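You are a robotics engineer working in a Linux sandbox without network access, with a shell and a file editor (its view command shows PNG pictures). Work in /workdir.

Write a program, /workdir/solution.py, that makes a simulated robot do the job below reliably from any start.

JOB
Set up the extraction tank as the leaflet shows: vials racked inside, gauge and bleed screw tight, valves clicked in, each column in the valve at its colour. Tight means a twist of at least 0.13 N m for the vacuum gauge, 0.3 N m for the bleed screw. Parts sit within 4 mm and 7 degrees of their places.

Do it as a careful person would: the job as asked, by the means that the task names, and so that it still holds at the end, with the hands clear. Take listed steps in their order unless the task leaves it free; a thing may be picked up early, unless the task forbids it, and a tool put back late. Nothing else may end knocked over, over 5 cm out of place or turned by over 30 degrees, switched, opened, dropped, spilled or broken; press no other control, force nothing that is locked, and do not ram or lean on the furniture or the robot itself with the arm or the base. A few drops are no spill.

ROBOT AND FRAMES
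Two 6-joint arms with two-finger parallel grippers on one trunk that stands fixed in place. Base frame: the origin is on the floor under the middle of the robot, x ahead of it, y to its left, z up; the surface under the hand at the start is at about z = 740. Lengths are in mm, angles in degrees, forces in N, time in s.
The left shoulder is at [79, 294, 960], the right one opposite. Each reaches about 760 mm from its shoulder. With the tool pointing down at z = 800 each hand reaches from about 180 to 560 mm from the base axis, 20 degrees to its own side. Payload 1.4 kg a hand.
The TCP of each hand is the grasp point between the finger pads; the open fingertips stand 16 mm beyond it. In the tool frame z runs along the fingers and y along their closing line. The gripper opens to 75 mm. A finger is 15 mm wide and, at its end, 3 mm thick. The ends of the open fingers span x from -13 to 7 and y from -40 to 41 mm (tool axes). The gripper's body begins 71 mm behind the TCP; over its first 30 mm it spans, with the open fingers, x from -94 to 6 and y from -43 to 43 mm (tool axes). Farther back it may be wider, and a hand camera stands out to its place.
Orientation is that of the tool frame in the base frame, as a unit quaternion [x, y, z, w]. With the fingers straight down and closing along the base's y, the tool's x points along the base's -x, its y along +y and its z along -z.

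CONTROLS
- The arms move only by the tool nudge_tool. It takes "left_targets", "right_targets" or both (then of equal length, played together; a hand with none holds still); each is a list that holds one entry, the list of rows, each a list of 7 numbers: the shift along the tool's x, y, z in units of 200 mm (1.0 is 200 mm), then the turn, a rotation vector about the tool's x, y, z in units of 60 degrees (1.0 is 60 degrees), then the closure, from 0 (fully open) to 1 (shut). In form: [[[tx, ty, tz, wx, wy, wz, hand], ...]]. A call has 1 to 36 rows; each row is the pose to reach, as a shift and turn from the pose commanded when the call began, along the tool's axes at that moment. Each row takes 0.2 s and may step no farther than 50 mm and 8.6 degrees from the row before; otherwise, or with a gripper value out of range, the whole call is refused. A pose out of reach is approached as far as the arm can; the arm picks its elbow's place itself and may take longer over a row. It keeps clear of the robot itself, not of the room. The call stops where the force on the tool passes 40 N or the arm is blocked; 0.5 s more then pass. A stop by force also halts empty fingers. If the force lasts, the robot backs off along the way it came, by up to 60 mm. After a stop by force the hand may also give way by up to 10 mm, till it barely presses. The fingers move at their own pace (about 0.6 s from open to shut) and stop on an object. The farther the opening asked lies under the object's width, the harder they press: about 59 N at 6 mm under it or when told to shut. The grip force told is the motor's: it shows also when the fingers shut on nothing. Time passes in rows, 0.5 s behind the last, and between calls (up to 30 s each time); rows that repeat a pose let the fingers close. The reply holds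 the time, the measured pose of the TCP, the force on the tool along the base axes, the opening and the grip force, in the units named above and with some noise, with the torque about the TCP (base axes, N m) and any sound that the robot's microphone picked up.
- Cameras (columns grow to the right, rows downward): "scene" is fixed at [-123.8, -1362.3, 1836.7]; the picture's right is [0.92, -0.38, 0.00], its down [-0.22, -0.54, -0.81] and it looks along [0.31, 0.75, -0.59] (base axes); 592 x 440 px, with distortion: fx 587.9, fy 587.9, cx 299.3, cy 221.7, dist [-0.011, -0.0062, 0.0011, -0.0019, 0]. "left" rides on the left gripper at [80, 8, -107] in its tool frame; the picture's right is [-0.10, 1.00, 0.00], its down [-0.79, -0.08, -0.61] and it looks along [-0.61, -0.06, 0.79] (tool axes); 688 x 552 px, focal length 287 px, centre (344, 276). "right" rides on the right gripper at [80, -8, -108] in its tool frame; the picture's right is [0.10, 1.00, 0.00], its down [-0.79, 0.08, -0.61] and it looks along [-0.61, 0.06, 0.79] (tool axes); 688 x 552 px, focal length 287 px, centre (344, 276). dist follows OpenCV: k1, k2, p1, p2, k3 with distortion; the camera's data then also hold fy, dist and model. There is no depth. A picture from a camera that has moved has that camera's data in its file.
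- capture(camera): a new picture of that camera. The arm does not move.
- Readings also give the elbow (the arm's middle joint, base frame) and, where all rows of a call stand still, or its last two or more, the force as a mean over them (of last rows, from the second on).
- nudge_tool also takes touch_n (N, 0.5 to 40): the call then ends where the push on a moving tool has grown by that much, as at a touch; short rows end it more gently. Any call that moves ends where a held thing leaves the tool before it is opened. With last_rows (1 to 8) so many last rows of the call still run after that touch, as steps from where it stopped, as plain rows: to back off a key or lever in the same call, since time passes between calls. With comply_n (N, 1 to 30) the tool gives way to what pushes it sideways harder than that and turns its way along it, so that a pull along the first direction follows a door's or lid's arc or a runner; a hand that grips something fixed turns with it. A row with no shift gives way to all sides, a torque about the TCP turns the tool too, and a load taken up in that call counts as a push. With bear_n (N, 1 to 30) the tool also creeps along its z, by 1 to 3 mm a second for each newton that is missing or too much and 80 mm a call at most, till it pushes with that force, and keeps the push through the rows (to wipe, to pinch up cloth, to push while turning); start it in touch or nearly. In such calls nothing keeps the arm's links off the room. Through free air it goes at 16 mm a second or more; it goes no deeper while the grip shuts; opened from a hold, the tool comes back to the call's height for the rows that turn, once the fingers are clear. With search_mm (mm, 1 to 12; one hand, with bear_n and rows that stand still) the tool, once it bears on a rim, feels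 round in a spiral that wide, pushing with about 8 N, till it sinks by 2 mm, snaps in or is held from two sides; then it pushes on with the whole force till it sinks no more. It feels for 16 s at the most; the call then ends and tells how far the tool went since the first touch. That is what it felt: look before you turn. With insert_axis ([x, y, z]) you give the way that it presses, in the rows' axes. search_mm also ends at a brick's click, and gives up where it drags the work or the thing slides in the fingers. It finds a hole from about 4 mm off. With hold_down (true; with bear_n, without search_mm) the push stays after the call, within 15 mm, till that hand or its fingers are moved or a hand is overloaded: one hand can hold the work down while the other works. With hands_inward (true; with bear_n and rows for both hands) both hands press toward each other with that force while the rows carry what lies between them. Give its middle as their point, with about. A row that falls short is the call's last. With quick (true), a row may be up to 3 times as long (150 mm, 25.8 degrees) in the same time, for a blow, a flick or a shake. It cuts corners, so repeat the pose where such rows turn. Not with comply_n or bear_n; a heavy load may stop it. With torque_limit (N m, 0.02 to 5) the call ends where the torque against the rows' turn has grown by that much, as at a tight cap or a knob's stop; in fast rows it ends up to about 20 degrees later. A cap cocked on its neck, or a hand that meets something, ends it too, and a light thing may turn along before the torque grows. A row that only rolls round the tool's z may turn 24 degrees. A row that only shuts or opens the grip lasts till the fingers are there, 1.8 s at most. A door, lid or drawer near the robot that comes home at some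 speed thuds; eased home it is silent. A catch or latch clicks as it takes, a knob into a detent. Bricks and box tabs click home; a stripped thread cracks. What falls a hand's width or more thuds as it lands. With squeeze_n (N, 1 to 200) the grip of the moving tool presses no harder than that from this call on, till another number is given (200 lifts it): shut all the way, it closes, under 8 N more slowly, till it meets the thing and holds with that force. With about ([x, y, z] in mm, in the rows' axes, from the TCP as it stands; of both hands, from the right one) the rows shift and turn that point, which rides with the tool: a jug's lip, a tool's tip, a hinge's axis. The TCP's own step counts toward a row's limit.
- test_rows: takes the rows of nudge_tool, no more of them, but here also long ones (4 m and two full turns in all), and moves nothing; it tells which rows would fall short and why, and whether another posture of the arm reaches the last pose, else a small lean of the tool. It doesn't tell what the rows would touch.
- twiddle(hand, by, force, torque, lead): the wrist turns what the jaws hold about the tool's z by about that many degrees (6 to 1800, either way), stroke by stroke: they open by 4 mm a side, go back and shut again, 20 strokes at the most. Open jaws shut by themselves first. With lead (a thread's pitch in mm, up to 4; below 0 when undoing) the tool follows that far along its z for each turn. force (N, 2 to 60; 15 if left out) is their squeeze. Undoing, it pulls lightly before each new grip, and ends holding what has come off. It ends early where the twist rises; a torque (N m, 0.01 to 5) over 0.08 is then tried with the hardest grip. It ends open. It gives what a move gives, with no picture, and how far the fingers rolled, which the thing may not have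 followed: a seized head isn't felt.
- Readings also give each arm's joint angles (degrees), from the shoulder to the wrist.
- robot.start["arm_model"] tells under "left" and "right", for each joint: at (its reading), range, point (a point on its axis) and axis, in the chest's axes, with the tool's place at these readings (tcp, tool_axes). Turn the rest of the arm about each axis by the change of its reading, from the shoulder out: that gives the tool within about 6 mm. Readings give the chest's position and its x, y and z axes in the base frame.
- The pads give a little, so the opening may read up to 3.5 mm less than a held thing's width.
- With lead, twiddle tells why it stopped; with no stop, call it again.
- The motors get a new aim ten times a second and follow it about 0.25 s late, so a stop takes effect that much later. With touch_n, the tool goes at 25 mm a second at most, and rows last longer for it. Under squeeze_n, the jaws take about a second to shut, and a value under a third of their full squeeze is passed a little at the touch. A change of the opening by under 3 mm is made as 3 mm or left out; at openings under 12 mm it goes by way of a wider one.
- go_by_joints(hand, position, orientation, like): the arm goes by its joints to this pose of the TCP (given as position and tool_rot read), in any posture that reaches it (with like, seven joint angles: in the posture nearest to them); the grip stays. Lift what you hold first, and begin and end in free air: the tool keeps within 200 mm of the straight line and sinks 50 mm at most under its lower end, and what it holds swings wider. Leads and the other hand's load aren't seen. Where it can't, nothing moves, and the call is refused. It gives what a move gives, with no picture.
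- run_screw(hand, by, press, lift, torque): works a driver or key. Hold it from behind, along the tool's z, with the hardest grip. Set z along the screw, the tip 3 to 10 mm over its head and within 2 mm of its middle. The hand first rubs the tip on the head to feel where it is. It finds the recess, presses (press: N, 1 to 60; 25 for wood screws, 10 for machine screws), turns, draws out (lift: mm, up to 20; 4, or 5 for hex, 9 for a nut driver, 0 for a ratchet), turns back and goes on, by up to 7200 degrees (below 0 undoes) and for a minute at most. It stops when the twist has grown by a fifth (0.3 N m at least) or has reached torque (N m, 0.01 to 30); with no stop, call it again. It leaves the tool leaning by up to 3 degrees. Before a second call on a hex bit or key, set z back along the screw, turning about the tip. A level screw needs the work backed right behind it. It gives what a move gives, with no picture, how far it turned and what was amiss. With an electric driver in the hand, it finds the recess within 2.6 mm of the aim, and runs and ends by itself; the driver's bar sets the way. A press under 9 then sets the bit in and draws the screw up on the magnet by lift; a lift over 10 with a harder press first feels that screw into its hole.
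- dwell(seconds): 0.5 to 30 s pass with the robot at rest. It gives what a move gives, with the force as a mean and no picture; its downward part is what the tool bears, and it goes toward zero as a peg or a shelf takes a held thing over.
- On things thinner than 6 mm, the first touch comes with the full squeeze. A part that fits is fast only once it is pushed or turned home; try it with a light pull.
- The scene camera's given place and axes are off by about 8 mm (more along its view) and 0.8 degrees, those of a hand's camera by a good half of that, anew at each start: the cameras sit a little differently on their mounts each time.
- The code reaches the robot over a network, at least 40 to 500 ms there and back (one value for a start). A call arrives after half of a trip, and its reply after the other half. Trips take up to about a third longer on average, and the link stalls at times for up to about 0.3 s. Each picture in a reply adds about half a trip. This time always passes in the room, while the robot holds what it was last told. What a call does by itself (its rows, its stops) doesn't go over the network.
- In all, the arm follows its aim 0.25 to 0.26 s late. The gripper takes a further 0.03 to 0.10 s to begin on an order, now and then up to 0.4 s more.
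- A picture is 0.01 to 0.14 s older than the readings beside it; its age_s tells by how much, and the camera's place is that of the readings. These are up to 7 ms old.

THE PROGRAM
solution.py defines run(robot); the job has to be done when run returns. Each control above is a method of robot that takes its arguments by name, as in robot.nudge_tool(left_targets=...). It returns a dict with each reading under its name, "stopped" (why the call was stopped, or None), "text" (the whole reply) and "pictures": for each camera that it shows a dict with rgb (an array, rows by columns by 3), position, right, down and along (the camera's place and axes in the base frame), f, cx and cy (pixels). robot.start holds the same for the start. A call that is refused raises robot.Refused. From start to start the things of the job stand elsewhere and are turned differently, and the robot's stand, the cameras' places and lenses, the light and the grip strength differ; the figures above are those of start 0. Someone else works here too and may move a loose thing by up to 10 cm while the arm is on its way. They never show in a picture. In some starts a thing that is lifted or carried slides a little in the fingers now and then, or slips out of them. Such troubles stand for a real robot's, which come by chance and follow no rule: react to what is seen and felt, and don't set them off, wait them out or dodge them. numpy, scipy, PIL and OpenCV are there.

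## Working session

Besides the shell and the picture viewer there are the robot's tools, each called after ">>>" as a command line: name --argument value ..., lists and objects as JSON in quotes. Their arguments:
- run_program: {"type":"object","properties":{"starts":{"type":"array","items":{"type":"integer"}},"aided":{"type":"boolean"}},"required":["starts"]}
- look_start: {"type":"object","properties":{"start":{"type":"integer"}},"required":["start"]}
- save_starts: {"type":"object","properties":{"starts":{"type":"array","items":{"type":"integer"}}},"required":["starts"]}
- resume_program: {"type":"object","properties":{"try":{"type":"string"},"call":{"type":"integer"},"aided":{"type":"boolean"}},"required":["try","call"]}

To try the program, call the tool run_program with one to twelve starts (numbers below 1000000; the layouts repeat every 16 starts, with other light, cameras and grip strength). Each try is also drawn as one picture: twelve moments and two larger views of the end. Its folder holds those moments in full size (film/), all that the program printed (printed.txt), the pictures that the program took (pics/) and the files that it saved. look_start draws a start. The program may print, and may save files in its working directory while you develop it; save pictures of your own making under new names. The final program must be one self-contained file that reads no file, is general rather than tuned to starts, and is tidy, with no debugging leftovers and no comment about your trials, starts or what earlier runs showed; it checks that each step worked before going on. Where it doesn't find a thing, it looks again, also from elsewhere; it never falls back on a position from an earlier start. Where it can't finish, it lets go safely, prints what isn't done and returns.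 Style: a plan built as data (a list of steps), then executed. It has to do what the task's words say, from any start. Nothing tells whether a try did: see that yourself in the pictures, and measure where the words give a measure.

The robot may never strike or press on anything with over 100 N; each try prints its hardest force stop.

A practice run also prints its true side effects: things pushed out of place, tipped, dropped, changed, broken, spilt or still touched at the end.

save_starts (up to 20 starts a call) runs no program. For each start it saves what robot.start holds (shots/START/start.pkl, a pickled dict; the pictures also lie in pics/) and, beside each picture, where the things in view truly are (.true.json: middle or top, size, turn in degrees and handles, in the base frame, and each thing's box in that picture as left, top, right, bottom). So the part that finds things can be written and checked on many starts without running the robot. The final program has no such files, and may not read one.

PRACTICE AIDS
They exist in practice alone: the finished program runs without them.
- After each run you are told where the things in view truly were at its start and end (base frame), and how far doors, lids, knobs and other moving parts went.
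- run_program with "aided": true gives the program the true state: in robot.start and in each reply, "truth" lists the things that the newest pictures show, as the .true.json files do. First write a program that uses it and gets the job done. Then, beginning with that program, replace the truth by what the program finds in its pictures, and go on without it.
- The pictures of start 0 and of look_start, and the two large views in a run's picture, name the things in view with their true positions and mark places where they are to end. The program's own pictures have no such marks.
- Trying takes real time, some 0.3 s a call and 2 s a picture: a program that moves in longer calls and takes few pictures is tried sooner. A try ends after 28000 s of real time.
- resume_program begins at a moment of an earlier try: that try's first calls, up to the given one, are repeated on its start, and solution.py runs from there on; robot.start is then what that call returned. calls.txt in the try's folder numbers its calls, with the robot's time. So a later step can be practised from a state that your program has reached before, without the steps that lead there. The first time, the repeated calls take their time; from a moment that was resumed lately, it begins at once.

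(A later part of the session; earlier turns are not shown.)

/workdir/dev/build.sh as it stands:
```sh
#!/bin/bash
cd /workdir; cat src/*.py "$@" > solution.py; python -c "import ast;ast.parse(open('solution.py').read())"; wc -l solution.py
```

```bash
cd /workdir; cat /tmp/dA.txt; grep -c "" /tmp/dry13.txt /tmp/dry3.txt /tmp/dry6.txt /tmp/dry15.txt; tail -n 2 /tmp/dry13.txt /tmp/dry3.txt /tmp/dry6.txt /tmp/dry15.txt | cut -c1-200; cat src/f_eyes.py
```

```text
== 13
clock 0 pics 0 cpu 50
== 3
Trying again, since there is no room for the hand at the valve.
clock 0 pics 0 cpu 143
/tmp/dry13.txt:402
/tmp/dry3.txt:433
/tmp/dry6.txt:445
/tmp/dry15.txt:420
==> /tmp/dry13.txt <==
   0     0 final blue [34.   0.  38.6] [ 0.  0. 57.]
   0     0 final purple [68.   0.  38.6] [ 0.  0. 57.]

==> /tmp/dry3.txt <==
   0     0 final blue [34.   0.  38.6] [-0.  0. 57.]
   0     0 final purple [68.   0.  38.6] [-0.  0. 57.]

==> /tmp/dry6.txt <==
   0     0 final blue [34.   0.  38.6] [-0.  0. 57.]
   0     0 final purple [68.   0.  38.6] [-0.  0. 57.]

==> /tmp/dry15.txt <==
   0     0 final blue [34.  -0.  38.6] [-0. -0. 57.]
   0     0 final purple [68.  -0.  38.6] [-0. -0. 57.]

# ---------------------------------------------------------------- looking

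PARTS = {"lid": 1, "rack": 1, "tank": 1, "strip": 2, "tray": 1, "vial": 5, "gauge": 1, "screw": 1, "valve": 5,
         **dict.fromkeys(COLOURS, 1)}
SIGHT = np.array([-0.34, 0.0, 0.94])              # a line of sight that passes under the fingers, in the tool frame

PROOF = 0.65                                      # the share of its edges that a small thing has to show when it is found
EVERYWHERE = [[-np.inf] * 2, [np.inf] * 2]
SWINGS = [0, -8, 8, -16, 16, -24, 24]             # degrees by which a long thing may have swung between the pads

# Looks for the left hand, mirrored for the right: where to (the later ones from the lid), yaw, pitch and height of the hand.
FIRST_LOOKS = [((450, 50), -22, 8, 230), ((350, 60), -55, 0, 230), ((520, 40), -20, 25, 230), ((430, -60), -45, 10, 230),
               ((430, 200), 0, 10, 230)]
ROUND_LOOKS = [((-60, 265), 0, 10, 165), ((105, 255), -15, 20, 160), ((20, 160), -60, 20, 165), ((-60, 290), 35, 15, 170),
               ((20, 70), -5, 30, 180)]
EXTRA_LOOKS = [((150, 170), -10, 30, 160), ((-150, 170), -70, 5, 160), ((0, 230), -100, 10, 160), ((60, 340), 20, 25, 180),
               ((-110, 330), 70, 10, 170), ((-130, 0), -30, 5, 160), ((130, 0), -35, 35, 170)]


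class Eyes:
    """Takes pictures and keeps the belief in step with them."""

    def __init__(self, body, belief, arms):
        self.body, self.belief, self.arms = body, belief, arms
        self.parts = {kind: [belief.add(kind) for _ in range(count)] for kind, count in PARTS.items()}
        self.random = np.random.default_rng(0)

    def snap(self, hand):
        picture = self.body.robot.capture(camera=hand.name)["pictures"][hand.name]
        return View(self.belief, hand, picture, self.body.readings())

    def vantage(self, hand, target, yaw, pitch, height):
        """A posture from which a point is well in view: the asked one, or else one in easier reach or one farther off."""
        R = tool((0, 0, 0), yaw, pitch)[:3, :3]
        place, sight = target - R @ hand.camera.local[:3, 3], R @ SIGHT
        place += sight * (BENCH + height - place[2]) / sight[2]
        easy = hand.chain.points[0] + 300 * unit((target - hand.chain.points[0]) * [1, 1, 0])
        easy = np.array([max(easy[0], 300), easy[1], 950])
        room = Room(self.belief, hand)
        for spot in (*np.linspace(place, easy, 25), *np.linspace(place, place - 150 * sight, 11)[1:]):
            q = hand.solve(frame(spot, R))
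            if q is not None and hand.leeway(q) > 3 and room.passage(q, FULL_OPENING) > 15:
                return q
        return None

    def views_of(self, hand, looks, origin=(0, 0, 0)):
        """Pictures from a list of looks that is given for the left hand."""
        for (x, y), yaw, pitch, height in looks:
            self.arms.park(self.belief.other(hand))
            target = np.array([origin[0] + x, origin[1] + hand.side * y, max(origin[2], BENCH + 10)])
            q = self.vantage(hand, target, hand.side * yaw, pitch, height)
            if q is not None:
                self.arms.travel(hand, q, None if hand.held else FULL_OPENING)
                yield self.snap(hand)

    def absorb(self, view, doubt=None, moving=True):
        """Fits all known things that a picture shows; gives the share of each one's edges that is there."""
        belief, camera, shares = self.belief, view.hand.camera, {}
        belief.advance(view.readings)
        for thing in sorted(belief.known(), key=lambda thing: -thing.shape.radius):
            if norm(thing.middle() - camera.pose()[:3, 3]) > (600 if thing.big else 420):
                continue
            wide = belief.doubt(thing, camera) + spread(1.5, 0.4 if thing.big else 2) if doubt is None else doubt
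            fit = Fit(view, thing, thing.pose(), wide, belief.scene(thing))
            if thing is view.hand.held and (fit.support < 0.75 or belief.surprise(fit) > 20):
                fit = self.fit_slid(view, fit)
            if fit.amount > (25 if thing.big else 8):
                behind_glass = thing.root().kind == "tank" and thing.kind in ("rack", "vial")
                shares[thing] = fit.support + 0.15 * behind_glass
                if fit.support > 0.55:
                    jolted = belief.surprise(fit) > 30
                    if moving and thing.parent is None:
                        belief.loosen(thing, resting_doubt(thing, 2 if jolted else 0.1, 0.3), thing.middle())
                    elif moving and jolted and fit.support > 0.65:
                        belief.loosen(thing, seated_doubt(thing, 1.5), thing.middle())
                    if belief.surprise(fit) < 40:
                        belief.update(fit)
        return shares

    def fit_slid(self, view, fit):
        """Tries whether a held thing has slid or swung in the fingers; gives the fit to go by."""
        belief, thing, cov = self.belief, fit.thing, self.belief.cov.copy()
        pads, closing = view.hand.pose()[:3, 3], view.hand.pose()[:3, 1]
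        surprising = fit.support > 0.72 and belief.surprise(fit) > 20
        belief.loosen(thing, spread([5, 1, 5], [4, 4, 2]) if thing.big else grip_doubt(5, 12), pads)
        doubt = fit.doubt + belief.doubt(thing, view.hand.camera)
        swings = SWINGS if thing.big else [0] if fit.support > 0.6 else 2 * np.array(SWINGS[:5])
        swung = [twisted(thing.pose(), np.r_[0, 0, 0, np.radians(angle) * closing], pads) for angle in swings]
        slid = max((Fit(view, thing, T, doubt, belief.scene(thing)) for T in swung), key=lambda fit: fit.support)
        # A slide along the line of sight hardly shows, so it takes more proof.
        unseen = abs(slid.moved[:3] @ unit(thing.middle() - fit.eye[:3, 3])) * (not thing.big)
        if surprising or slid.support > max(0.7 - 0.1 * thing.big, fit.support + 0.1 + 0.015 * unseen):
            belief.loosen(thing, grip_doubt(0, 12 * thing.big), pads)
            return max(fit, slid, key=lambda fit: fit.support)
        belief.cov = cov
        return fit

    def check_ends(self, view, thing):
        """From afar a valve, a column or the screw looks much the same end for end; tries which way round it is."""
        belief, (_, margin, least), flip = self.belief, ENDS[thing.kind], end_for_end(thing.kind)
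        doubt = belief.doubt(thing, view.hand.camera) + spread(1.5, 3)
        same, flipped = (Fit(view, thing, thing.pose() @ T, doubt, belief.scene(thing)) for T in (np.eye(4), flip))
        surplus = flipped.support - same.support - margin
        if surplus > 0 and flipped.support > 0.72 - 0.4 * surplus and min(same.amount, flipped.amount) > least:
            thing.local = thing.local @ flip
            belief.reset(thing, 0.0)
            belief.loosen(thing, spread(1.5, 3), thing.middle())

    def slide_of(self, views, thing, mover, axis, slides):
        """How far some pictures show a thing to have slid with a mover; it is tried at several slides along an axis."""
        belief, start, along, rated = self.belief, mover.local, np.r_[axis, 0, 0, 0], [(0.45, 0.0)]
        scatter = spread(1.5, 0.4 + 2 * axis[2]) + 5.5 ** 2 * np.outer(along, along)
        for slide in slides:
            mover.local, fits = shifted(start, slide * axis), []
            for view in views:
                belief.advance(view.readings)
                fits.append(Fit(view, thing, thing.pose(), belief.doubt(thing, view.hand.camera) + scatter, belief.scene(thing)))
            amounts, supports, moves = np.array([(fit.amount, fit.support, fit.moved @ along) for fit in fits]).T
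            if amounts.sum() > (25 if thing.big else 12) and supports.any():
                rated.append((np.average(supports, weights=amounts) - 0.07 * (slide != 0),
                              slide + np.average(moves, weights=amounts * supports)))
        mover.local = start
        return max(rated)[1]

    def has_come_along(self, hand, host):
        """Whether a host has been drawn up by the thing that was to be lifted out of it."""
        return self.slide_of([self.snap(hand)], host, host, UP, range(0, 60, 12)) > 6

    def slide(self, views, thing):
        """A long thing pushed along its length looks much the same, and so does a vial at any height in its hole.

        Gives what has moved in such a way and by how much, or None."""
        if thing.big:
            axis = unit(thing.pose()[:3, 0] * [1, 1, 0])
            slide = self.slide_of(views, thing, thing.root(), axis, SLOTS)
            return (thing.root(), slide * axis) if abs(slide) > 8 else None
        if thing.kind == "vial" and thing.parent is not None:
            bottom = 5 - thing.local[2, 3]
            slide = max(bottom, self.slide_of(views, thing, thing, UP, [mm for mm in range(-36, 48, 12) if mm > bottom - 8]))
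            return (thing, slide * UP) if abs(slide) > (5 if len(views) > 1 else 11) else None
        return None

    def follow_slide(self, views, thing):
        """Takes it in if some pictures show that a thing has slid; says whether they do."""
        if slide := self.slide(views, thing):
            mover, shift = slide
            doubt = resting_doubt(mover, 4) if mover.big else seated_doubt(mover, 2)
            self.belief.put(mover, shifted(mover.pose(), shift), doubt, mover.parent)
        return bool(slide)

    def look(self, hand, wanted=None):
        if hand.held:
            self.belief.loosen(hand.held, grip_doubt(0.6, 1.2), hand.pose()[:3, 3])
        view = self.snap(hand)
        if wanted is not None and self.slide([view], wanted):
            return {wanted: 0.0}
        for thing in self.belief.known():
            loose = thing.parent is None and is_reversible(thing.kind, thing.pose()) if thing.kind in COLOURS else not thing.fast
            if thing.kind in ENDS and loose and norm(thing.middle() - view.eye()[:3, 3]) < 230:
                self.check_ends(view, thing)
        shares = self.absorb(view)
        for thing, share in shares.items():
            thing.misses = thing.misses + 1 if share < (0.55 if isinstance(thing.parent, Hand) else 0.3) else 0
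        return shares

    def side_look(self, hand, place):
        """Has the other hand look from the side at what a hand holds over a place."""
        belief, seer, foot = self.belief, self.belief.other(hand), hand.held.pose()[:3, 3]
        points, own = np.array([place + 2 * UP, foot + 3 * UP, hand.held.middle()]), unit(foot - hand.camera.pose()[:3, 3])
        scene, options = belief.scene(hand.held), []
        for yaw, pitch in product(range(-110, 31, 20), (20, 42)):
            q = self.vantage(seer, foot, seer.side * yaw, pitch, foot[2] - BENCH + 125 - pitch)
            if q is not None:
                eye = seer.forward(q)[0] @ seer.camera.local
                rays, way = unit(points - eye[:3, 3]), norm(foot - eye[:3, 3])
                hidden = cast(scene + [(seer.shape, seer.forward(q)[0])], eye[:3, 3], rays)[0] < way - 25
                if not hidden[1] and (rays @ eye[:3, 2] > 0.8).all():
                    options.append((norm(cross(own, rays[1])) * norm(rays[1, :2]) / way / (1 + hidden.sum()), q))
        if options:
            self.arms.travel(seer, max(options, key=lambda option: option[0])[1], FULL_OPENING)
            belief.loosen(hand.held, grip_doubt(0.8, 1.5), hand.pose()[:3, 3])
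            self.look(seer)
            self.arms.park(seer)

    def nearest_hand(self, place):
        """The hand on the side of a place, unless that one is holding something."""
        hand = self.belief.hands["left" if place[1] > 0 else "right"]
        return self.belief.other(hand) if hand.held else hand

    def circle(self, hand, thing, place=None):
        """Pictures of a thing, or of a place on it, from the three sides with the nearest and most open view."""
        place, options, views = thing.middle() if place is None else place, [], []
        self.arms.park(self.belief.other(hand))
        points, scene = apply(thing.pose(), thing.shape.extremes), [] if thing.big else self.belief.scene(thing, hand)
        points = (points + thing.middle()) / 2
        for yaw in (0, -55, 55, -100, 100, -145, 145):
            q = self.vantage(hand, place, heading(place - hand.chain.points[0]) + yaw, 15 if yaw else 10, place[2] - BENCH + 140)
            if q is not None:
                eye = hand.forward(q)[0] @ hand.camera.local
                way, askance = norm(place - eye[:3, 3]), np.degrees(np.arccos(unit(place - eye[:3, 3]) @ eye[:3, 2]))
                hidden = np.mean(cast(scene, eye[:3, 3], unit(points - eye[:3, 3]))[0] < np.linalg.norm(points - eye[:3, 3], axis=1) - 3)
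                options.append((way / 100 + 2 * hidden + max(0, askance - 25) / 8 + abs(yaw) / 200, yaw, q))
        for _, _, q in sorted(sorted(options, key=lambda option: option[0])[:3], key=lambda option: option[1]):
            self.arms.travel(hand, q, None if hand.held else FULL_OPENING)
            views.append(self.snap(hand))
        return views

    def sights(self, views, **options):
        """Takes in some pictures; gives for each the shares of the things that it shows."""
        sights = [self.absorb(view, **options) for view in views]
        self.arms.sync()
        return sights

    def review(self, wanted):
        """Looks for any loose thing that the last pictures have failed to show, and for a wanted one if it is lost."""
        for thing in self.belief.known():
            if thing.misses > 1 and thing.parent is None and thing is not wanted:
                self.relocate(thing, far=False)
        if wanted.local is None:
            self.comb(wanted, self.belief.hands["right"])
        elif wanted.root().lost:
            self.relocate(wanted.root())

    def relocate(self, thing, hand=None, far=True):
        """Looks for a thing that may not be where it is believed to be: first close by, then all over the bench."""
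        belief, last = self.belief, thing.middle()
        hand, thing.misses = hand or self.nearest_hand(last), 0
        views, doubted = self.circle(hand, thing), not thing.lost
        if doubted:
            self.follow_slide(views, thing)
        sights = self.sights(views)
        if doubted and not is_shown(thing, sights) and thing.parent is not None:
            if is_shown(thing.root(), sights) or is_shown(thing.parent, sights):
                belief.loosen(thing, seated_doubt(thing, 4), last)
            else:
                self.relocate(thing.root(), hand)
                views = self.circle(hand, thing)
            sights = self.sights(views)
        if thing.lost or not is_shown(thing, sights):
            belief.lose(thing)
            before = thing.local
            found = self.seek(thing, views, within(last[:2] + [[-130], [130]])) and self.bears_out(thing, views)
            if far and not found:
                self.comb(thing, hand)
            elif not found:
                thing.local = before
                thing.lost = not (thing.big and doubted)
        self.arms.sync()

    def comb(self, thing, hand):
        """Looks for a lost thing all over the job's part of the bench; the second time round, less proof will do."""
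        belief = self.belief
        for proof in (PROOF, PROOF - 0.1):
            origin = np.r_[self.random.uniform(-40, 40, 2) + [belief.area[:, 0].mean(), self.parts["lid"][0].middle()[1]], 0]
            views, phantoms = [], []
            for (looks, farther), seer in product(((ROUND_LOOKS, 0), (EXTRA_LOOKS, 50)), (hand, belief.other(hand))):
                for view in self.views_of(seer, looks, origin):
                    self.absorb(view)
                    views = views[-9:] + [view]
                box = belief.area + [[0, -130 - farther], [60 + farther, 130 + farther]]
                box[0, 0] = belief.edge + 8 - 2 * farther
                for _ in range(2):
                    if not self.seek(thing, views, within(box, phantoms)):
                        break
                    phantoms.append(thing.middle()[:2])
                    if self.bears_out(thing, views, proof):
                        return
        self.arms.sync()
        raise Trouble("the %s is nowhere to be seen" % thing.name)

    def bears_out(self, thing, views, proof=PROOF):
        """Whether close pictures, which are added to some others, show a thing that was found in those; if not, it is lost again."""
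        belief = self.belief
        self.sights(views, moving=False)
        hand, close, sights = self.nearest_hand(thing.middle()), [], []
        for seer in (hand, belief.other(hand)):
            if seer is hand or not seer.held and is_shown(thing, sights, 0.38) and not is_shown(thing, sights, proof=proof):
                close += self.circle(seer, thing)
                sights += self.sights(close[len(sights):])
        views += close
        if thing.big and self.follow_slide(close, thing):
            sights = self.sights(close)
        if not is_shown(thing, sights, proof=proof):
            belief.lose(thing)
            self.seek(thing, close, within(thing.middle()[:2] + [[-30], [30]]))
            if not is_shown(thing, self.sights(close, moving=False), 0.68, proof):
                belief.lose(thing)
                return False
        if belief.area is not None:
            belief.area = np.sort(np.vstack([belief.area, thing.middle()[:2]]), 0)[[0, -1]]
        return True

    def seek(self, thing, views, zone):
        """Looks in some pictures for a lost thing: by what it carries, in its seat, on the bench and on top of other things."""
        belief, seat = self.belief, thing.goal
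        load = [other for other in belief.things if other.big and other.parent is thing]
        if load:
            top = max(load, key=lambda other: other.local[2, 3])
            for seen in Search(belief, views, Relief([], top.pose()[2, 3] - BENCH)).find({top.kind: 1}, zone, True):
                T = min((seen.local @ frame(R=spin(angle)) for angle in (0, 180)), key=lambda T: gap(T, top.pose())[1])
                T = T @ inverse(top.local)
                belief.put(thing, frame([*T[:2, 3], BENCH], spin(heading(T[:3, 0]))), spread([4, 4, 0.3], [0.15, 0.15, 1.5]))
            return not thing.lost
        if seat and seat.host and not seat.host.root().lost:
            search, mouth = Search(belief, views), seat_frame(seat)[2, 3] + seat.depth
            seen, support = max((search.verify(thing.kind, shifted(seat_frame(seat), height * UP), mouth - BENCH)
                                 for height in (0, seat.slack - 2)), key=lambda pair: pair[1])
            if support > 0.55 - 0.12 * thing.big and is_in(seen, seat._replace(slack=seat.slack + 5)):
                belief.put(thing, seen.local, seated_doubt(thing, 2), seat.host)
                thing.sunk_to = mouth
                return True
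        thing.fast = False
        return not self.find([thing], views, zone, (None, Relief(belief.known())))

    def find(self, things, views, zone, reliefs=(None,)):
        """Looks in some pictures for things that are lost; gives those that stay so."""
        for thorough, relief in product((False, True), reliefs):
            kinds = [thing.kind for thing in things]
            wanted = {kind: kinds.count(kind) for kind in kinds}
            for seen in Search(self.belief, views, relief).find(wanted, zone, thorough) if kinds else ():
                thing = min((thing for thing in things if thing.kind == seen.kind),
                            key=lambda thing: 0 if thing.local is None else norm(thing.middle() - seen.middle()))
                self.belief.put(thing, seen.local, resting_doubt(seen, 4))
                thing.sunk_to = seen.sunk_to
                things = [thing for thing in things if thing.lost]
        return things

    def register(self, hand):
        """Finds the lid with one hand's camera, and from it the gross errors of that arm."""
        belief, lid = self.belief, self.parts["lid"][0]
        for view in self.views_of(hand, FIRST_LOOKS):
            self.fit_fingers(view)
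            known, lid.lost = not lid.lost, True
            found = Search(belief, [view]).candidates("lid", 2, within_reach)
            lid.lost = not known
            belief.advance(view.readings)
            for score, T, _ in found[:1]:
                along = np.r_[unit(T[:3, 3] - view.eye()[:3, 3]), 0, 0, 0]
                fit = Fit(view, lid, T, spread(3, 3.5) + 15 ** 2 * np.outer(along, along), belief.scene(lid))
                if fit.support > (0.55 if score > 0.26 else 0.78) and fit.amount > 60:
                    if not known:
                        belief.put(lid, T, spread([30, 30, 0.3], [0.15, 0.15, 10]))
                    belief.update(fit)
                    return view
        raise Trouble("the lid is nowhere to be seen")

    def fit_fingers(self, view):
        hand = view.hand
        self.belief.advance(view.readings)
        fit = FingerFit(view, hand, hand.pose(), self.belief.doubt(hand, hand.camera), [])
        if fit.support > 0.7:
            self.belief.update(fit)

    def replay(self, views):
        """Estimates everything anew from the same pictures, now that more is known to be in them."""
        belief = self.belief
        belief.forget_arms()
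        for thing in belief.known():
            belief.put(thing, thing.local, resting_doubt(thing, 8))
        for hand in belief.hands.values():
            for view in [view for view in views if view.hand is hand][:2]:
                self.fit_fingers(view)
        return self.sights(views, doubt=spread(2.5, 1), moving=False)

    def survey(self):
        """Finds all parts, and the errors of the arms."""
        belief, lid, views, phantoms = self.belief, self.parts["lid"][0], [], []
        hands = sorted(belief.hands.values(), key=lambda hand: hand.side)
        for looks in (ROUND_LOOKS, EXTRA_LOOKS, []):
            for hand in hands:
                if looks is ROUND_LOOKS:
                    views.append(self.register(hand))
                for view in self.views_of(hand, looks, lid.middle()):
                    views.append(view)
                    self.absorb(view, moving=False)
            for big in (True, True, False):
                if wanted := [thing for thing in belief.things if thing.lost and thing.big == big]:
                    box = extent(thing for thing in belief.known() if thing.big) + [[-150, -200], [40, 200]]
                    self.find(wanted, views, within(EVERYWHERE if big else box, phantoms))
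                    sights = self.replay(views)
                    doubtful = [thing for thing in wanted if not thing.lost and not is_shown(thing, sights, 0.7, PROOF)]
                    if not big:
                        belief.area = area_of([thing for thing in belief.known() if thing not in doubtful])
                    for thing in doubtful:
                        if not self.bears_out(thing, views):
                            phantoms.append(thing.middle()[:2])
                            belief.forget(thing)
            if not any(thing.lost for thing in belief.things):
                break
        belief.edge = self.front_edge(views)
        belief.area[0, 0] = max(belief.area[0, 0], belief.edge)

    def front_edge(self, views):
        """The x of the bench's edge, a line before the parts that all pictures show at the same place; else that of the parts."""
        (front, right), (_, left) = self.belief.area
        x, y = np.meshgrid(np.arange(front - 110, front + 25), np.arange(right, left, 3), indexing="ij")
        hits = seen = 0
        for view in views:
            pixels, local = view.project(view.eye(), np.dstack([x, y, 0 * x + BENCH]))
            covered = cv2.dilate(np.isfinite(self.belief.rendering(view)[0]).astype(np.float32), np.ones((3, 3)))
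            bare = view.inside(pixels) & (local[..., 2] > 30) & (sample(covered, (pixels + 0.5) / COARSE - 0.5) < 0.5)
            bare = cv2.erode(bare.astype(np.float32), np.ones((9, 9)))
            tones = cv2.GaussianBlur(np.log(sample(view.image, pixels) + 0.05), (0, 0), 3, sigmaY=1.5)
            steps = np.linalg.norm(np.gradient(tones, axis=0), axis=2)
            peaks = steps >= np.maximum(cv2.dilate(steps, np.ones((15, 1))), 0.008)
            hits, seen = hits + bare * cv2.dilate(peaks.astype(np.float32), np.ones((5, 1))), seen + bare
        lines = [(0.5, front)]
        for slope in np.linspace(-0.04, 0.04, 17):
            rows = np.clip(np.round(x - x[0] + slope * (y - y.mean())).astype(int), 0, len(x) - 1)
            shares = np.take_along_axis(hits, rows, 0).sum(1) / (np.take_along_axis(seen, rows, 0).sum(1) + 60)
            lines.append((shares.max(), x[shares.argmax(), 0] + 200 * abs(slope)))
        return max(lines)[1]


def is_shown(thing, sights, least=0.55, proof=0.0):
    """Whether the best two of some pictures bear out where a thing is believed to be.

    From one or two sides much looks like a small loose thing, so for a find the best three have to give some proof."""
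    shares = sorted(shares[thing] for shares in sights if thing in shares)
    proven = thing.big or thing.parent is not None or np.mean(sorted(shares + [0.4, 0.4])[-3:]) > proof
    return bool(shares) and np.mean(shares[-2:]) > least and proven


def extent(things):
    corners = np.vstack([apply(thing.pose(), thing.shape.extremes)[:, :2] for thing in things])
    return np.array([corners.min(0), corners.max(0)])


def area_of(things):
    """The part of the bench that some things take up; a holder's end, which is easily mistaken, doesn't count toward its front."""
    area = extent(things)
    area[0, 0] = extent(thing for thing in things if thing.kind not in HOLDERS)[0, 0]
    return area


def grip_doubt(mm, degrees):
    """A held thing slides between the pads and turns about their closing line."""
    return spread([mm, 0.05 * mm, mm], [0.12 * degrees, degrees, 0.12 * degrees])


def seated_doubt(thing, mm):
    return spread(mm, 70 * mm / (thing.shape.radius + 15))


def within(box, but=()):
    """A zone to search in: a box, less the surroundings of some places."""
    return lambda places: (within_reach(places) & ((places > box[0]) & (places < box[1])).all(1)
                           & (np.linalg.norm(places[:, None] - [(0, 0), *but], axis=2).min(1) > 20))
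```

```bash
cd /workdir; sed -n 1,300p src/h_hands.py
```

```text
# ---------------------------------------------------------------- picking and placing

PATIENCE = 4000                                   # seconds after which no further move is begun
FULL_SQUEEZE = 200
SQUEEZE = {"vial": 30, **dict.fromkeys(COLOURS, 30)}
PUSHES = (12, 18, 24, 30, 36)
# Where to try a seat, ahead of its middle and beside it, one try after the other.
PROBES = [(0, 0), (0, 0), (0, 0), (1, 0), (-1, 0), (0, 1), (0, -1)]
NUDGES = [(0, 0, 0), (1.5, 0, 0), (-1.5, 1.5, 0), (-1.5, -1.5, 0), (1.5, -1.5, 0)]      # to free a thing that binds in a hole
TIGHTEST = -2.5                                   # the least clearance to plan with, where there is no better way
STEADY = 6.5                                      # a valve that rests no higher than this over its seat stands by itself

# torque is what to tighten to, with room to spare; drag is what shows that the thread has taken.
Thread = namedtuple("Thread", "torque squeeze drag")
THREADS = {"gauge": Thread(0.25, 30, 0.0), "screw": Thread(0.45, FULL_SQUEEZE, 0.11)}
LEAD = 1.5                                        # mm a turn


def downward(newtons):
    return np.array([0, 0, -newtons, 0, 0, 0.0])


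def is_seated(thing, seat):
    return not thing.lost and thing.parent is seat.host and is_in(thing, seat)


class Hands:
    """Takes hold of things and puts them down, looking before and after."""

    def __init__(self, body, belief, arms, eyes):
        self.body, self.belief, self.arms, self.eyes = body, belief, arms, eyes

    def hover(self, hand, T, rise, opening=None):
        """Goes over a frame, drawn in toward the shoulder as far as the reach demands."""
        inward = unit((hand.chain.points[0] - T[:3, 3]) * [1, 1, 0])
        for back in range(0, 80, 4):
            q = hand.solve(shifted(T, rise * UP + back * inward))
            if q is not None:
                return self.arms.travel(hand, q, opening)
        raise Trouble("the %s hand can't reach that far" % hand.name)

    def confirm(self, hand, thing):
        """Looks whether a thing is where it is believed to be, and finds it if it isn't."""
        before = thing.middle()
        if self.eyes.look(hand, thing).get(thing, 1) > (0.6 if thing.kind in COLOURS and thing.parent else 0.45):
            return norm(thing.middle() - before) < 7
        back = hand.q
        self.eyes.relocate(thing, hand)
        if norm(thing.middle() - before) > 4:
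            return False
        self.arms.park(self.belief.other(hand))
        self.arms.travel(hand, back)
        return True

    def stance(self, hand, thing, grip, seat=None, near=None):
        """The best way to stand at a thing or at its seat; a little tighter than planned will do."""
        T, rise = (thing.pose(), lift_of(thing)) if seat is None else (seat_frame(seat), seat.depth + HOVER)
        room = Room(self.belief, hand, [thing], alone=True)
        for tight, higher in ((0, rise), (-3.5, rise - 8)):
            stance = Stances(room, thing, T, higher, seat is None, tight).best(grip, near)
            if stance.frame is not None:
                return stance
        raise Trouble("there is no room for the hand at the %s" % thing.name)

    def straddle(self, hand, thing, grip):
        """Brings the open fingers round a thing; gives their stance, or None if it has been moved."""
        self.arms.park(self.belief.other(hand))
        stance = self.stance(hand, thing, grip)
        over = apply(thing.pose(), thing.shape.extremes)[:, 2].max() + 30 - stance.frame[2, 3]
        self.hover(hand, stance.frame, over + 16, stance.opening)
        if not self.confirm(hand, thing):
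            return None
        stance = self.stance(hand, thing, grip, near=hand.q)
        if gap(hand.pose(), stance.frame)[1] > 20:
            self.hover(hand, stance.frame, over + 16)
        hand.drive.closure = 1 - stance.opening / FULL_OPENING
        above, side = shifted(stance.frame, (over - 6) * UP), stance.frame[:3, 1]
        slack = min((stance.opening - grip.width) / 2, 9)
        for attempt in range(4):
            self.arms.follow(hand, self.arms.straight(hand, above))
            stopped, error = self.body.stop, (hand.pose() - above)[:3, 3]
            if abs(error @ side) < 0.3 * slack + 0.3 * attempt and norm(error) < 6:
                break
            self.arms.rise(hand, 14)
            if stopped or attempt and error[2] > 10:
                self.belief.snags.append(stance.frame)
                raise Trouble("the hand is held up over the %s" % thing.name)
        for attempt in range(5):
            self.arms.follow(hand, self.arms.straight(hand, stance.frame, 8), slop=6)
            error = (hand.pose() - stance.frame)[:3, 3]
            beyond = hand.solve(shifted(stance.frame, -0.7 * error))
            if error[2] > 2 + 0.5 * attempt and beyond is not None and not self.body.stop:
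                self.arms.follow(hand, [beyond], slop=0)                 # a joint may have stuck short of its aim
            stopped, error = self.body.stop, (hand.pose() - stance.frame)[:3, 3]
            if (abs(error @ side) < 0.4 * slack + 1 + 0.5 * attempt and abs(error @ cross(UP, side)) < 2.2 + 0.6 * attempt
                    and -3.5 - 0.5 * attempt < error[2] < 2 + 0.5 * attempt):
                return stance
            self.arms.follow(hand, self.arms.straight(hand, above))
            if stopped or attempt and error[2] > 6:
                self.belief.snags.append(stance.frame)
                break
        raise Trouble("the fingers don't get round the %s" % thing.name)

    def shut(self, hand, grip, squeeze):
        self.arms.open(hand, 0, squeeze_n=squeeze)
        if self.body.stop:
            self.arms.open(hand, 0)
        return grip.width - 5 < hand.opening < grip.width + 5.5

    def grasp(self, hand, thing, grip):
        """Takes hold of a thing; gives the hand's stance, or None if the thing has been moved."""
        stance = self.straddle(hand, thing, grip)
        if stance is None:
            return None
        if not self.shut(hand, grip, SQUEEZE.get(thing.kind, FULL_SQUEEZE)):
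            self.let_go(hand, stance.opening, 50)
            self.eyes.relocate(thing, hand)
            raise Trouble("the fingers have missed the %s" % thing.name)
        # The pads centre the thing and turn it square to them, unless they have caught a long one by its edges.
        nominal = inverse(grip.frame)
        seen = min((inverse(hand.pose()) @ T for T in alike(thing, thing.pose())), key=lambda T: gap(T, nominal)[1])
        slide = (apply(seen, apply(grip.frame, PADS)) - PADS) * [1, 0, 1]
        askew = thing.big and hand.opening > grip.width + 0.6
        local = twisted(nominal, np.r_[slide, turn_of(seen[:3, :3] @ nominal[:3, :3].T) * [askew, 1, askew]], np.array(PADS, float))
        hand.source = Seat(None, thing.pose(), 8)
        doubt = grip_doubt(0.8, 2) + (spread(1, 4) if askew else spread(0.2, 0.5))
        self.belief.put(thing, hand.pose() @ local, doubt, hand, apply(hand.pose(), PADS))
        hand.held, hand.gripped = thing, hand.opening
        return stance

    def let_go(self, hand, opening, rise):
        """Eases off, opens and lifts the hand."""
        self.arms.relax(hand)
        self.arms.open(hand, opening)
        self.arms.rise(hand, rise)

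    def release(self, hand, seat, opening):
        thing, T = hand.held, seat_frame(seat)
        top = max(apply(place, thing.shape.extremes)[:, 2].max() for place in (T, thing.pose()))
        if seat.host is None:
            thing.sunk_to = 0.0
            T = shifted(T, (thing.middle() - apply(T, thing.shape.centre)) * [1, 1, 0])
            self.belief.put(thing, T, resting_doubt(thing, 2.5))
        else:
            thing.sunk_to = T[2, 3] + seat.depth
            above = max(offset_from(thing, seat)[1], 0) * (seat.depth < 15)       # in a deep hole it slides to the bottom
            self.belief.put(thing, thing.pose() if thing.big else shifted(T, above * UP), seated_doubt(thing, 1.5), seat.host)
        hand.held = None
        self.let_go(hand, opening, top + 36 - hand.pose()[2, 3])

    def carry(self, hand, seat):
        """Brings what a hand holds over a seat; gives the thing's frame to be within it, and the opening to let go with."""
        thing = hand.held
        if seat.host is not None and seat.host.root().misses > 1:
            self.eyes.relocate(seat.host.root())
        for _ in range(3):
            stance = self.stance(hand, thing, Grip(inverse(thing.local), hand.opening, 0), seat)
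            final = inverse(seat_frame(seat)) @ stance.frame @ thing.local
            rim = -np.inf if seat.host is None else apply(seat.host.root().pose(), seat.host.root().shape.extremes)[:, 2].max()
            self.hover(hand, stance.frame, max(seat.depth, rim - seat_frame(seat)[2, 3] - 3) + HOVER)
            if seat.host is None or self.confirm(hand, seat.host):
                return final, stance.opening
        raise Trouble("the %s doesn't stay in its place" % seat.host.name)

    def aim_at(self, hand, seat, final, height):
        """The tool's frame at which what it holds is at a height over a seat."""
        return shifted(seat_frame(seat) @ final @ inverse(hand.held.local), height * UP)

    def height(self, hand, seat):
        return offset_from(hand.held, seat)[1]

    def lower(self, hand, mm):
        """Goes straight down from where the hand is, till it lags; the soft joints give way to what it meets."""
        start = hand.pose()
        for down in np.linspace(0, mm, int(abs(mm) / 12.5) + 2)[1:]:
            self.arms.follow(hand, self.arms.straight(hand, shifted(start, -down * UP), 4), slop=0)
            self.arms.check_hold(hand)
            if (start - hand.pose())[2, 3] < down - 6:
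                return

    def sink(self, hand, seat, final):
        """Guides a held thing down a deep seat, a little at a time, till it is near the bottom or held up.

        A long thing is kept to its place by sight; a round one finds its own way, since it binds if it is pushed sideways."""
        big, nudge = hand.held.big, (0, 0, 0)
        nudges = iter(() if big else NUDGES)
        while (height := self.height(hand, seat)) > 14:
            step = min(20 if big else 11, height - 7)
            goal = self.aim_at(hand, seat, final, height - step) if big else shifted(hand.pose(), nudge - step * UP)
            self.arms.follow(hand, self.arms.straight(hand, goal, 6), slop=0)
            nudge = next(nudges, None) if self.height(hand, seat) > height - 0.35 * step else (0, 0, 0)
            if nudge is None:
                return
        self.lower(hand, self.height(hand, seat) + 3)

    def bear(self, hand, start, end):
        """Changes the force that a hand bears down with; says whether the arm has stood it."""
        ramp = np.r_[np.linspace(start, end, int(abs(end - start) / 4) + 2)[1:], end]
        return self.arms.follow(hand, [hand.q] * len(ramp), [downward(force) for force in ramp], slop=0)

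    def press(self, hand, pushes, strain=0.93):
        """Bears down on a held thing, ever harder, till it is heard to snap in; then eases off."""
        snaps, last = self.body.snaps, 0.0
        for newtons in np.unique(np.minimum(pushes, strain * hand.chain.strength(hand.q))):
            last = newtons * self.bear(hand, last, newtons)
            if not last or self.body.snaps > snaps:
                break
        self.bear(hand, last, 0)
        self.arms.check_hold(hand)

    def peck(self, hand, seat, final):
        """Lines a held thing up just over a seat's mouth and lowers it with a light push."""
        for attempt in range(5):
            mouth = self.aim_at(hand, seat, final, seat.depth + 4)
            high = shifted(mouth, 9 * UP)
            self.arms.follow(hand, self.arms.straight(hand, high) + self.arms.straight(hand, mouth, 4, high), slop=5)
            if offset_from(hand.held, seat)[0] < 0.7 + 0.2 * attempt + 0.8 * hand.held.big:
                break
        self.lower(hand, self.height(hand, seat) - max(seat.depth - 15, seat.slack - 7))
        if seat.depth > 15 and hand.held.big:
            self.eyes.look(hand)
        for _ in range(3):
            beside, above, _ = offset_from(hand.held, seat)
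            if seat.depth > 15 and above < seat.depth - 8 and beside < 4 + 3 * hand.held.big:
                self.sink(hand, seat, final)
            above = self.height(hand, seat)
            if above > seat.slack - 3:
                self.press(hand, [5])
            if not 8 < self.height(hand, seat) < above - 4:
                break
        if seat.lock == "snap" and self.height(hand, seat) < seat.slack + 1:
            self.press(hand, PUSHES[:1])
            if self.height(hand, seat) > STEADY - 0.4:
                self.press(hand, [16], 1.35)

    def has_entered(self, hand, seat, snaps, attempt):
        """Whether a held thing is far enough in its seat, by feel and by sight; it is made fast there if the grip allows."""
        thing, height = hand.held, self.height(hand, seat)
        enough = np.clip(seat.slack - 1.5 + 0.7 * attempt, seat.depth - 10, seat.depth - 2.8)
        if seat.lock == "snap":
            enough = STEADY + 0.2 * max(attempt, 1)
        if self.body.snaps == snaps and (height < seat.slack + 2 if seat.depth < 15 else seat.slack < height < enough):
            self.eyes.look(hand)
        beside, above, lean = offset_from(thing, seat)
        in_line = not thing.big and beside < 7 and above > -5 and lean < 15
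        entered = is_in(thing, seat) and seat.lock != "snap" or in_line and above < enough
        if seat.lock == "thread":
            entered = thing.fast = self.catches(hand, seat) if THREADS[thing.kind].drag else entered
        elif seat.lock == "snap":
            if in_line and above < max(enough, seat.slack - 0.6) and self.body.snaps == snaps and tilt_of(hand.pose()) < 32:
                self.press(hand, PUSHES[1:])
            thing.fast = self.body.snaps > snaps
        return entered or thing.fast

    def withdraw(self, hand, host, lift):
        """Lifts a held thing out of a host, if it has one; says whether it is out. A host that comes along is set down again."""
        self.arms.rise(hand, lift)
        self.arms.check_hold(hand)
        if host is None or hand.held.big or not self.eyes.has_come_along(hand, host):
            return True
        self.lower(hand, lift + 2)
        return False

    def insert(self, hand, seat):
        """Puts what a hand holds into a seat and keeps hold of it; gives the opening to let go with."""
        thing, snaps = hand.held, self.body.snaps
        final, opening = self.carry(hand, seat)
        if seat.host is None:
            self.arms.follow(hand, self.arms.straight(hand, self.aim_at(hand, seat, final, 6), 6))
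            self.lower(hand, self.height(hand, seat) + 3)
            return opening
        for attempt, (ahead, beside) in enumerate(PROBES):
            if attempt in (2, 5) or attempt == 0 and seat.depth < 15 and not thing.big:
                self.eyes.side_look(hand, apply(seat_frame(seat), seat.depth * UP))
            if thing.misses > 1:
                raise Trouble("the %s has shifted in the fingers" % thing.name)
            above = self.aim_at(hand, seat, final, seat.depth + HOVER)
            if gap(hand.pose(), above)[1] > 15 or hand.solve(above) is None:
                final, opening = self.carry(hand, seat)
            side = hand.pose()[:3, 1] @ seat.host.pose()[:3, :3] * [1, 1, 0]
            probe = (2.5 if thing.big else 1.3) * (ahead * cross(side, UP) + beside * side)
            self.peck(hand, seat._replace(frame=shifted(seat.frame, probe)), final)
            if self.has_entered(hand, seat, snaps, attempt):
                return opening
            if not self.withdraw(hand, seat.host, seat.depth + HOVER - self.height(hand, seat)):
                return opening
            if not self.confirm(hand, seat.host):
                final, opening = self.carry(hand, seat)
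        raise Trouble("the %s doesn't go into the %s" % (thing.name, seat.host.name))

    def transfer(self, hand, thing, grip, seat):
        """Picks a thing up and puts it in a seat; says whether it is there."""
        lift, host = lift_of(thing), thing.parent if thing.goal and thing.parent is thing.goal.host else None
        stance = self.grasp(hand, thing, grip)
        if stance is None:
            return False
        thing.sunk_to = 0.0
        if self.withdraw(hand, host, lift + 8):
            self.eyes.look(hand)
```

```bash
cd /workdir; sed -n 300,580p src/h_hands.py
```

```text
            self.eyes.look(hand)
            self.release(hand, seat, self.insert(hand, seat))
        else:
            self.release(hand, thing.goal, stance.opening)
        self.confirm(hand, thing)
        return is_seated(thing, seat)

    def upright_grip(self, thing, seat, merit):
        """The hand and the grip from above that suit some work on a seated thing best."""
        planner, options = Planner(self.belief, thing, -1.0), []
        for (now, then), grip in product(zip(planner.source, planner.at(seat)), grips(thing.kind)):
            if tilt_of(grip.frame) < 46 and np.isfinite(then.best(grip).cost + now.best(grip).cost):
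                cost = grip.cost + now.best(grip).cost + 3 * thing.failed.count((now.hand.name, id(grip)))
                options.append((cost - merit(now.hand, now.best(grip)), now.hand, grip))
        if not options:
            raise Trouble("no hand gets at the %s from above" % thing.name)
        return min(options, key=lambda option: option[0])[1:]

    def click(self, hand, thing, grip, seat):
        """Takes hold of a thing that rests in its seat and presses it home; says whether it was there to be taken."""
        snaps, stance = self.body.snaps, self.grasp(hand, thing, grip)
        if stance is None:
            return False
        closing, axis = hand.pose()[:3, 1], hand.source.frame[:3, 2]
        lean = cross(unit(axis - (axis @ closing) * closing), UP)
        if norm(lean) > np.radians(4.5):
            self.arms.follow(hand, self.arms.straight(hand, twisted(hand.pose(), np.r_[0, 0, 0, 0.8 * lean], thing.pose()[:3, 3]), 4), slop=0)
        self.press(hand, PUSHES + (42,) * (len(thing.failed) > 0))
        self.release(hand, seat, stance.opening)
        thing.fast = self.body.snaps > snaps
        self.confirm(hand, thing)
        if not thing.fast:
            raise Trouble("the %s hasn't clicked in" % thing.name)
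        return True

    def choose(self, thing, seat, keep_off, aside):
        """The hand, the grip and the seat of a thing's next transfer; small things that hem it in are moved first."""
        for _ in range(3):
            for tight in (0, TIGHTEST):
                plan = Planner(self.belief, thing, tight).plan(seat, keep_off, aside)
                if plan:
                    return plan[1:]
            near = [other for other in self.belief.known() if not other.big and other is not thing and other.parent is None
                    and norm(other.middle() - thing.middle()) < thing.shape.radius + 90]
            if not Planner(self.belief, thing, TIGHTEST, near).plan(seat, keep_off, aside):
                break
            for other in sorted(near, key=lambda other: norm(other.middle() - thing.middle()))[:3]:
                plan = Planner(self.belief, other).plan(None, lambda places: np.linalg.norm(places - thing.middle()[:2], axis=1) < 130, True)
                if plan:
                    self.transfer(plan[1], other, *plan[2:])
                    break
            else:
                break
        raise Trouble("no hand can bring the %s to its place" % thing.name)

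    def move(self, thing, seat, keep_off=nowhere, aside=False):
        """Takes a thing one move nearer to a seat, or with aside to a stop; says whether that has gone as planned."""
        if self.body.clock > PATIENCE:
            raise Trouble("time has run out")
        clicking = not aside and seat.lock == "snap" and is_seated(thing, seat)
        if clicking:
            hand, grip = self.upright_grip(thing, seat, lambda hand, stance: min(hand.chain.strength(hand.solve(stance.frame)), 42) / 4)
        else:
            hand, grip, seat = self.choose(thing, seat, keep_off, aside)
        try:
            return (self.click if clicking else self.transfer)(hand, thing, grip, seat)
        except Trouble as trouble:
            print("Trying again, since %s." % trouble)
            thing.failed.append((hand.name, id(grip)))
            self.recover()
            return False

    def bring(self, thing, seat):
        """Sees to it that a thing is in a seat."""
        thing.goal = seat
        for _ in range(10):
            self.eyes.review(thing)
            if thing.parent is seat.host and not thing.fast and not is_in(thing, seat):
                self.eyes.relocate(thing)
            if thing.fast or is_seated(thing, seat) and seat.lock != "snap":
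                return
            self.move(thing, seat)
        raise Trouble("the %s couldn't be brought to its place" % thing.name)

    def put_aside(self, thing, keep_off, seat):
        """Gets a thing out of a zone, to where it is handy for a seat; says whether that has worked."""
        try:
            for _ in range(3):
                self.eyes.review(thing)
                if not keep_off(thing.middle()[None, :2])[0] or self.move(thing, seat, keep_off, True):
                    return True
        except Trouble as trouble:
            print("Leaving the %s where it is, since %s." % (thing.name, trouble))
            self.recover()
        return False

    # ------------------------------------------------------------ after a mishap

    def recover(self):
        """Leaves both hands empty, with what they held put down safely."""
        for hand in self.belief.hands.values():
            if hand.held is not None:
                self.arms.relax(hand)
                try:
                    if hand.holds():
                        self.set_down(hand)
                except Trouble as trouble:
                    print("Letting go, since %s." % trouble)
            if hand.held is not None:
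                self.abandon(hand)

    def set_down(self, hand):
        """Puts what a hand holds in the handiest free place; a thing that is fast stays where it is."""
        thing, stop = hand.held, hand.source
        if thing.fast:
            return self.release(hand, thing.goal, hand.opening + 14)
        self.arms.rise(hand, 30)
        self.eyes.look(hand)
        if not thing.big:
            planner, grip = Planner(self.belief, thing), Grip(inverse(thing.local), hand.opening, 0)
            side, best = list(self.belief.hands.values()).index(hand), np.inf
            for extra, seat in planner.stops(nowhere, (90, 75, 105, 60, 120, 40, 20)):
                stances = planner.at(seat)[side]
                if extra + stances.bound(grip) < best and extra + stances.best(grip).cost < best:
                    best, stop = extra + stances.best(grip).cost, seat
        self.release(hand, stop, self.insert(hand, stop))
        self.confirm(hand, thing)

    def abandon(self, hand):
        """Lowers what a hand still holds onto whatever is under it and lets go; the thing has to be found anew."""
        thing, room = hand.held, Room(self.belief, hand, alone=True)
        if hand.holds():
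            self.arms.rise(hand, -next((mm for mm in range(0, 300, 3) if room.distance(
                apply(shifted(thing.pose(), -mm * UP), thing.shape.cloud)) < 0), 0))
        hand.held = None
        self.belief.lose(thing)
        self.let_go(hand, min(hand.gripped + 16, FULL_OPENING), 40)

    # ------------------------------------------------------------ screwing

    def sweep(self, hand, thing, T, opening):
        """The widest range of turns about an upright thing that a hand has from a frame, as its two ends in degrees."""
        room, ends = Room(self.belief, hand, [thing], alone=True), [0, 0]
        for k, step in enumerate((-5, 5)):
            while abs(ends[k]) < 220 and ends[1] - ends[0] < 300:
                S = turned(T, thing.middle(), ends[k] + step)
                q = hand.solve(S)
                if q is None or hand.leeway(q) < 5 or min(room.clearance(S, opening), room.arm_room(q, opening)) < 1:
                    break
                ends[k] += step
        return ends

    def swing(self, hand, T, centre, start, end, newtons=0.0, pace=7.0, **options):
        """Turns a hand from one angle to another about the upright through a point; says whether it got there."""
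        path = [hand.solve(turned(T, centre, angle)) for angle in np.linspace(start, end, int(abs(end - start) / pace) + 2)[1:]]
        if any(q is None for q in path):
            raise Trouble("the %s hand can't turn that far" % hand.name)
        return self.arms.follow(hand, path, [downward(newtons)] * len(path), slop=0 if newtons else 5, **options)

    def catches(self, hand, seat):
        """Whether the thread of a held thing has taken: a little turn then meets some drag."""
        thing, T, drags = hand.held, hand.pose(), []
        beside, above, _ = offset_from(thing, seat)
        if beside > 5 or above > seat.slack + 2:
            return False
        centre = thing.middle()
        angles = np.linspace(0, max(self.sweep(hand, thing, T, hand.opening)[0], -48), 5)
        for start, end in zip(angles, angles[1:]):
            self.swing(hand, T, centre, start, end, 5, 4)
            drags.append(hand.drive.torque[2])
        self.arms.check_hold(hand)
        return angles[-1] > -20 or np.mean(drags[1:]) > THREADS[thing.kind].drag

    def screw_down(self, thing, seat, torque):
        """Turns a thing stroke by stroke, till two strokes in a row have run up against a torque."""
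        def merit(hand, stance):
            low, high = self.sweep(hand, thing, *stance[1:])
            return min(high - low, 220) / 50 - 10 * (high - low < 40) - abs(tilt_of(stance.frame) - 15) / 10

        hand, grip = self.upright_grip(thing, seat, merit)
        stance = self.straddle(hand, thing, grip)
        if stance is None:
            raise Trouble("the %s doesn't stay in its place" % thing.name)
        centre, height = thing.middle(), np.clip(offset_from(thing, seat)[1], 0, seat.slack)
        low, high = self.sweep(hand, thing, shifted(stance.frame, -height * UP), stance.opening)
        angle = turns = stops = 0
        try:
            while stops < 2 and turns < seat.slack / LEAD + 2:
                T = shifted(stance.frame, -min(LEAD * turns + 1, height + 1) * UP)
                start = min(high, angle + 70) if stops else high
                self.swing(hand, T, centre, angle, start)
                if not self.shut(hand, grip, THREADS[thing.kind].squeeze):
                    raise Trouble("the fingers have missed the %s" % thing.name)
                self.bear(hand, 0, 8)
                free = self.swing(hand, T, centre, start, low, 8, 3 if stops else 7, torque_limit=torque)
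                stops = 0 if free and hand.drive.torque[2] < torque else stops + 1
                halfway = (low + start) / 2
                angle = halfway + np.degrees(angle_about(UP, turned(T, centre, halfway)[:3, 1], hand.pose()[:3, 1]))
                turns += max(start - angle, 20) / 360
                self.arms.relax(hand)
                self.arms.open(hand, stance.opening)
        finally:
            self.let_go(hand, stance.opening, 45)
            thing.local = shifted(thing.local, -min(LEAD * turns, height) * UP)
            self.belief.loosen(thing, spread([0.3, 0.3, 3], 0.3), thing.middle())
        return hand

    def tighten(self, thing, seat):
        """Screws a thing tight, and looks whether it has come all the way down."""
        for share in (1, 1.2, 1.4):
            self.eyes.relocate(thing, self.screw_down(thing, seat, share * THREADS[thing.kind].torque))
            if thing.parent is not seat.host:
                break
            if offset_from(thing, seat)[1] < 2.2:
                return
        raise Trouble("the %s doesn't get tight" % thing.name)

    # ------------------------------------------------------------ the tank

    def wall_grip(self, hand, T, pitch):
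        """The tool's frame that pinches the end wall on a hand's side, for a frame of the tank."""
        left = T[:3, 0] * np.sign(T[1, 0])
        return tool(T[:3, 3] + hand.side * 126.5 * left + 83 * UP, heading(left) - 90, pitch) @ frame([8, 0, -7])

    def wall_pitches(self, *frames):
        """The hands that reach their end walls at some frames of the tank, each with the least pitch that it needs."""
        pitches = {}
        for hand, pitch in product(self.belief.hands.values(), range(65, 10, -5)):
            postures = [hand.solve(shifted(self.wall_grip(hand, T, pitch), z * UP)) for T in frames for z in (0, 45)]
            if all(q is not None and hand.leeway(q) > 5 for q in postures):
                pitches[hand] = pitch
        return pitches

    def draw(self, tank, goal):
        """Slides the tank over the bench with both hands; a hand that alone reaches it pushes it lengthwise toward the other."""
        pitches = self.wall_pitches(tank.pose(), goal)
        hands = list(pitches)
        if not hands:
            raise Trouble("the tank is out of reach")
        if len(hands) == 1:
            goal = tank.pose() @ frame([-50 * hands[0].side * np.sign(tank.pose()[1, 0]), 0, 0])
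        for hand in self.belief.hands.values():
            self.arms.park(hand)
        for hand in hands:
            self.hover(hand, self.wall_grip(hand, tank.pose(), pitches[hand]), 45, 26)
            if not self.confirm(hand, tank):
                return
        for hand in hands:
            for z in (26, 0):
                self.arms.follow(hand, self.arms.straight(hand, shifted(self.wall_grip(hand, tank.pose(), pitches[hand]), z * UP), 8))
        for hand in hands:
            self.arms.open(hand, 0, squeeze_n=FULL_SQUEEZE)
        pull = 14.0
        for _ in range(4 * all(2 < hand.opening < 11 for hand in hands)):
            start, before = tank.pose(), [hand.pose() for hand in hands]
            if norm((goal - start)[:2, 3]) < 5:
                break
            shares = np.linspace(0, 1, int(gap(start, goal)[0] / 5) + 3)[1:]
            paths = {hand.name: [hand.solve(blend(start, goal, s) @ inverse(start) @ T) for s in shares] for hand, T in zip(hands, before)}
            if any(q is None for path in paths.values() for q in path):
                break
            wrench = np.r_[pull / len(hands) * unit((goal - start)[:3, 3]), 0, 0, 0]
            self.body.follow(paths, {name: [wrench] * len(shares) for name in paths}, slop=0)
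            self.arms.sync()
            old, new = (np.array([apply(T, PADS) for T in frames]) for frames in (before, [hand.pose() for hand in hands]))
            moved = np.r_[(new - old).mean(0) * [1, 1, 0], angle_about(UP, old[-1] - old[0], new[-1] - new[0]) * UP]
            tank.local = twisted(tank.local, moved, old.mean(0))
            self.belief.loosen(tank, resting_doubt(tank, 2.5), tank.middle())
            pull += 3
        self.body.follow({hand.name: [hand.q] * 2 for hand in hands}, slop=0)
        for hand in hands:
            self.arms.open(hand, 26)
        for hand in hands:
            self.arms.rise(hand, 45)
        for hand in hands:
            self.confirm(hand, tank)
```

```bash
cd /workdir; dev/build.sh; md5sum solution.py; cp solution.py old/final_v24.py; grep -n "pickle\|open(\"\|open('\|truth\|say(" solution.py | head
```

```text
2991 solution.py
2f5ec9db61844a7662b9c9487369ad80  solution.py
```

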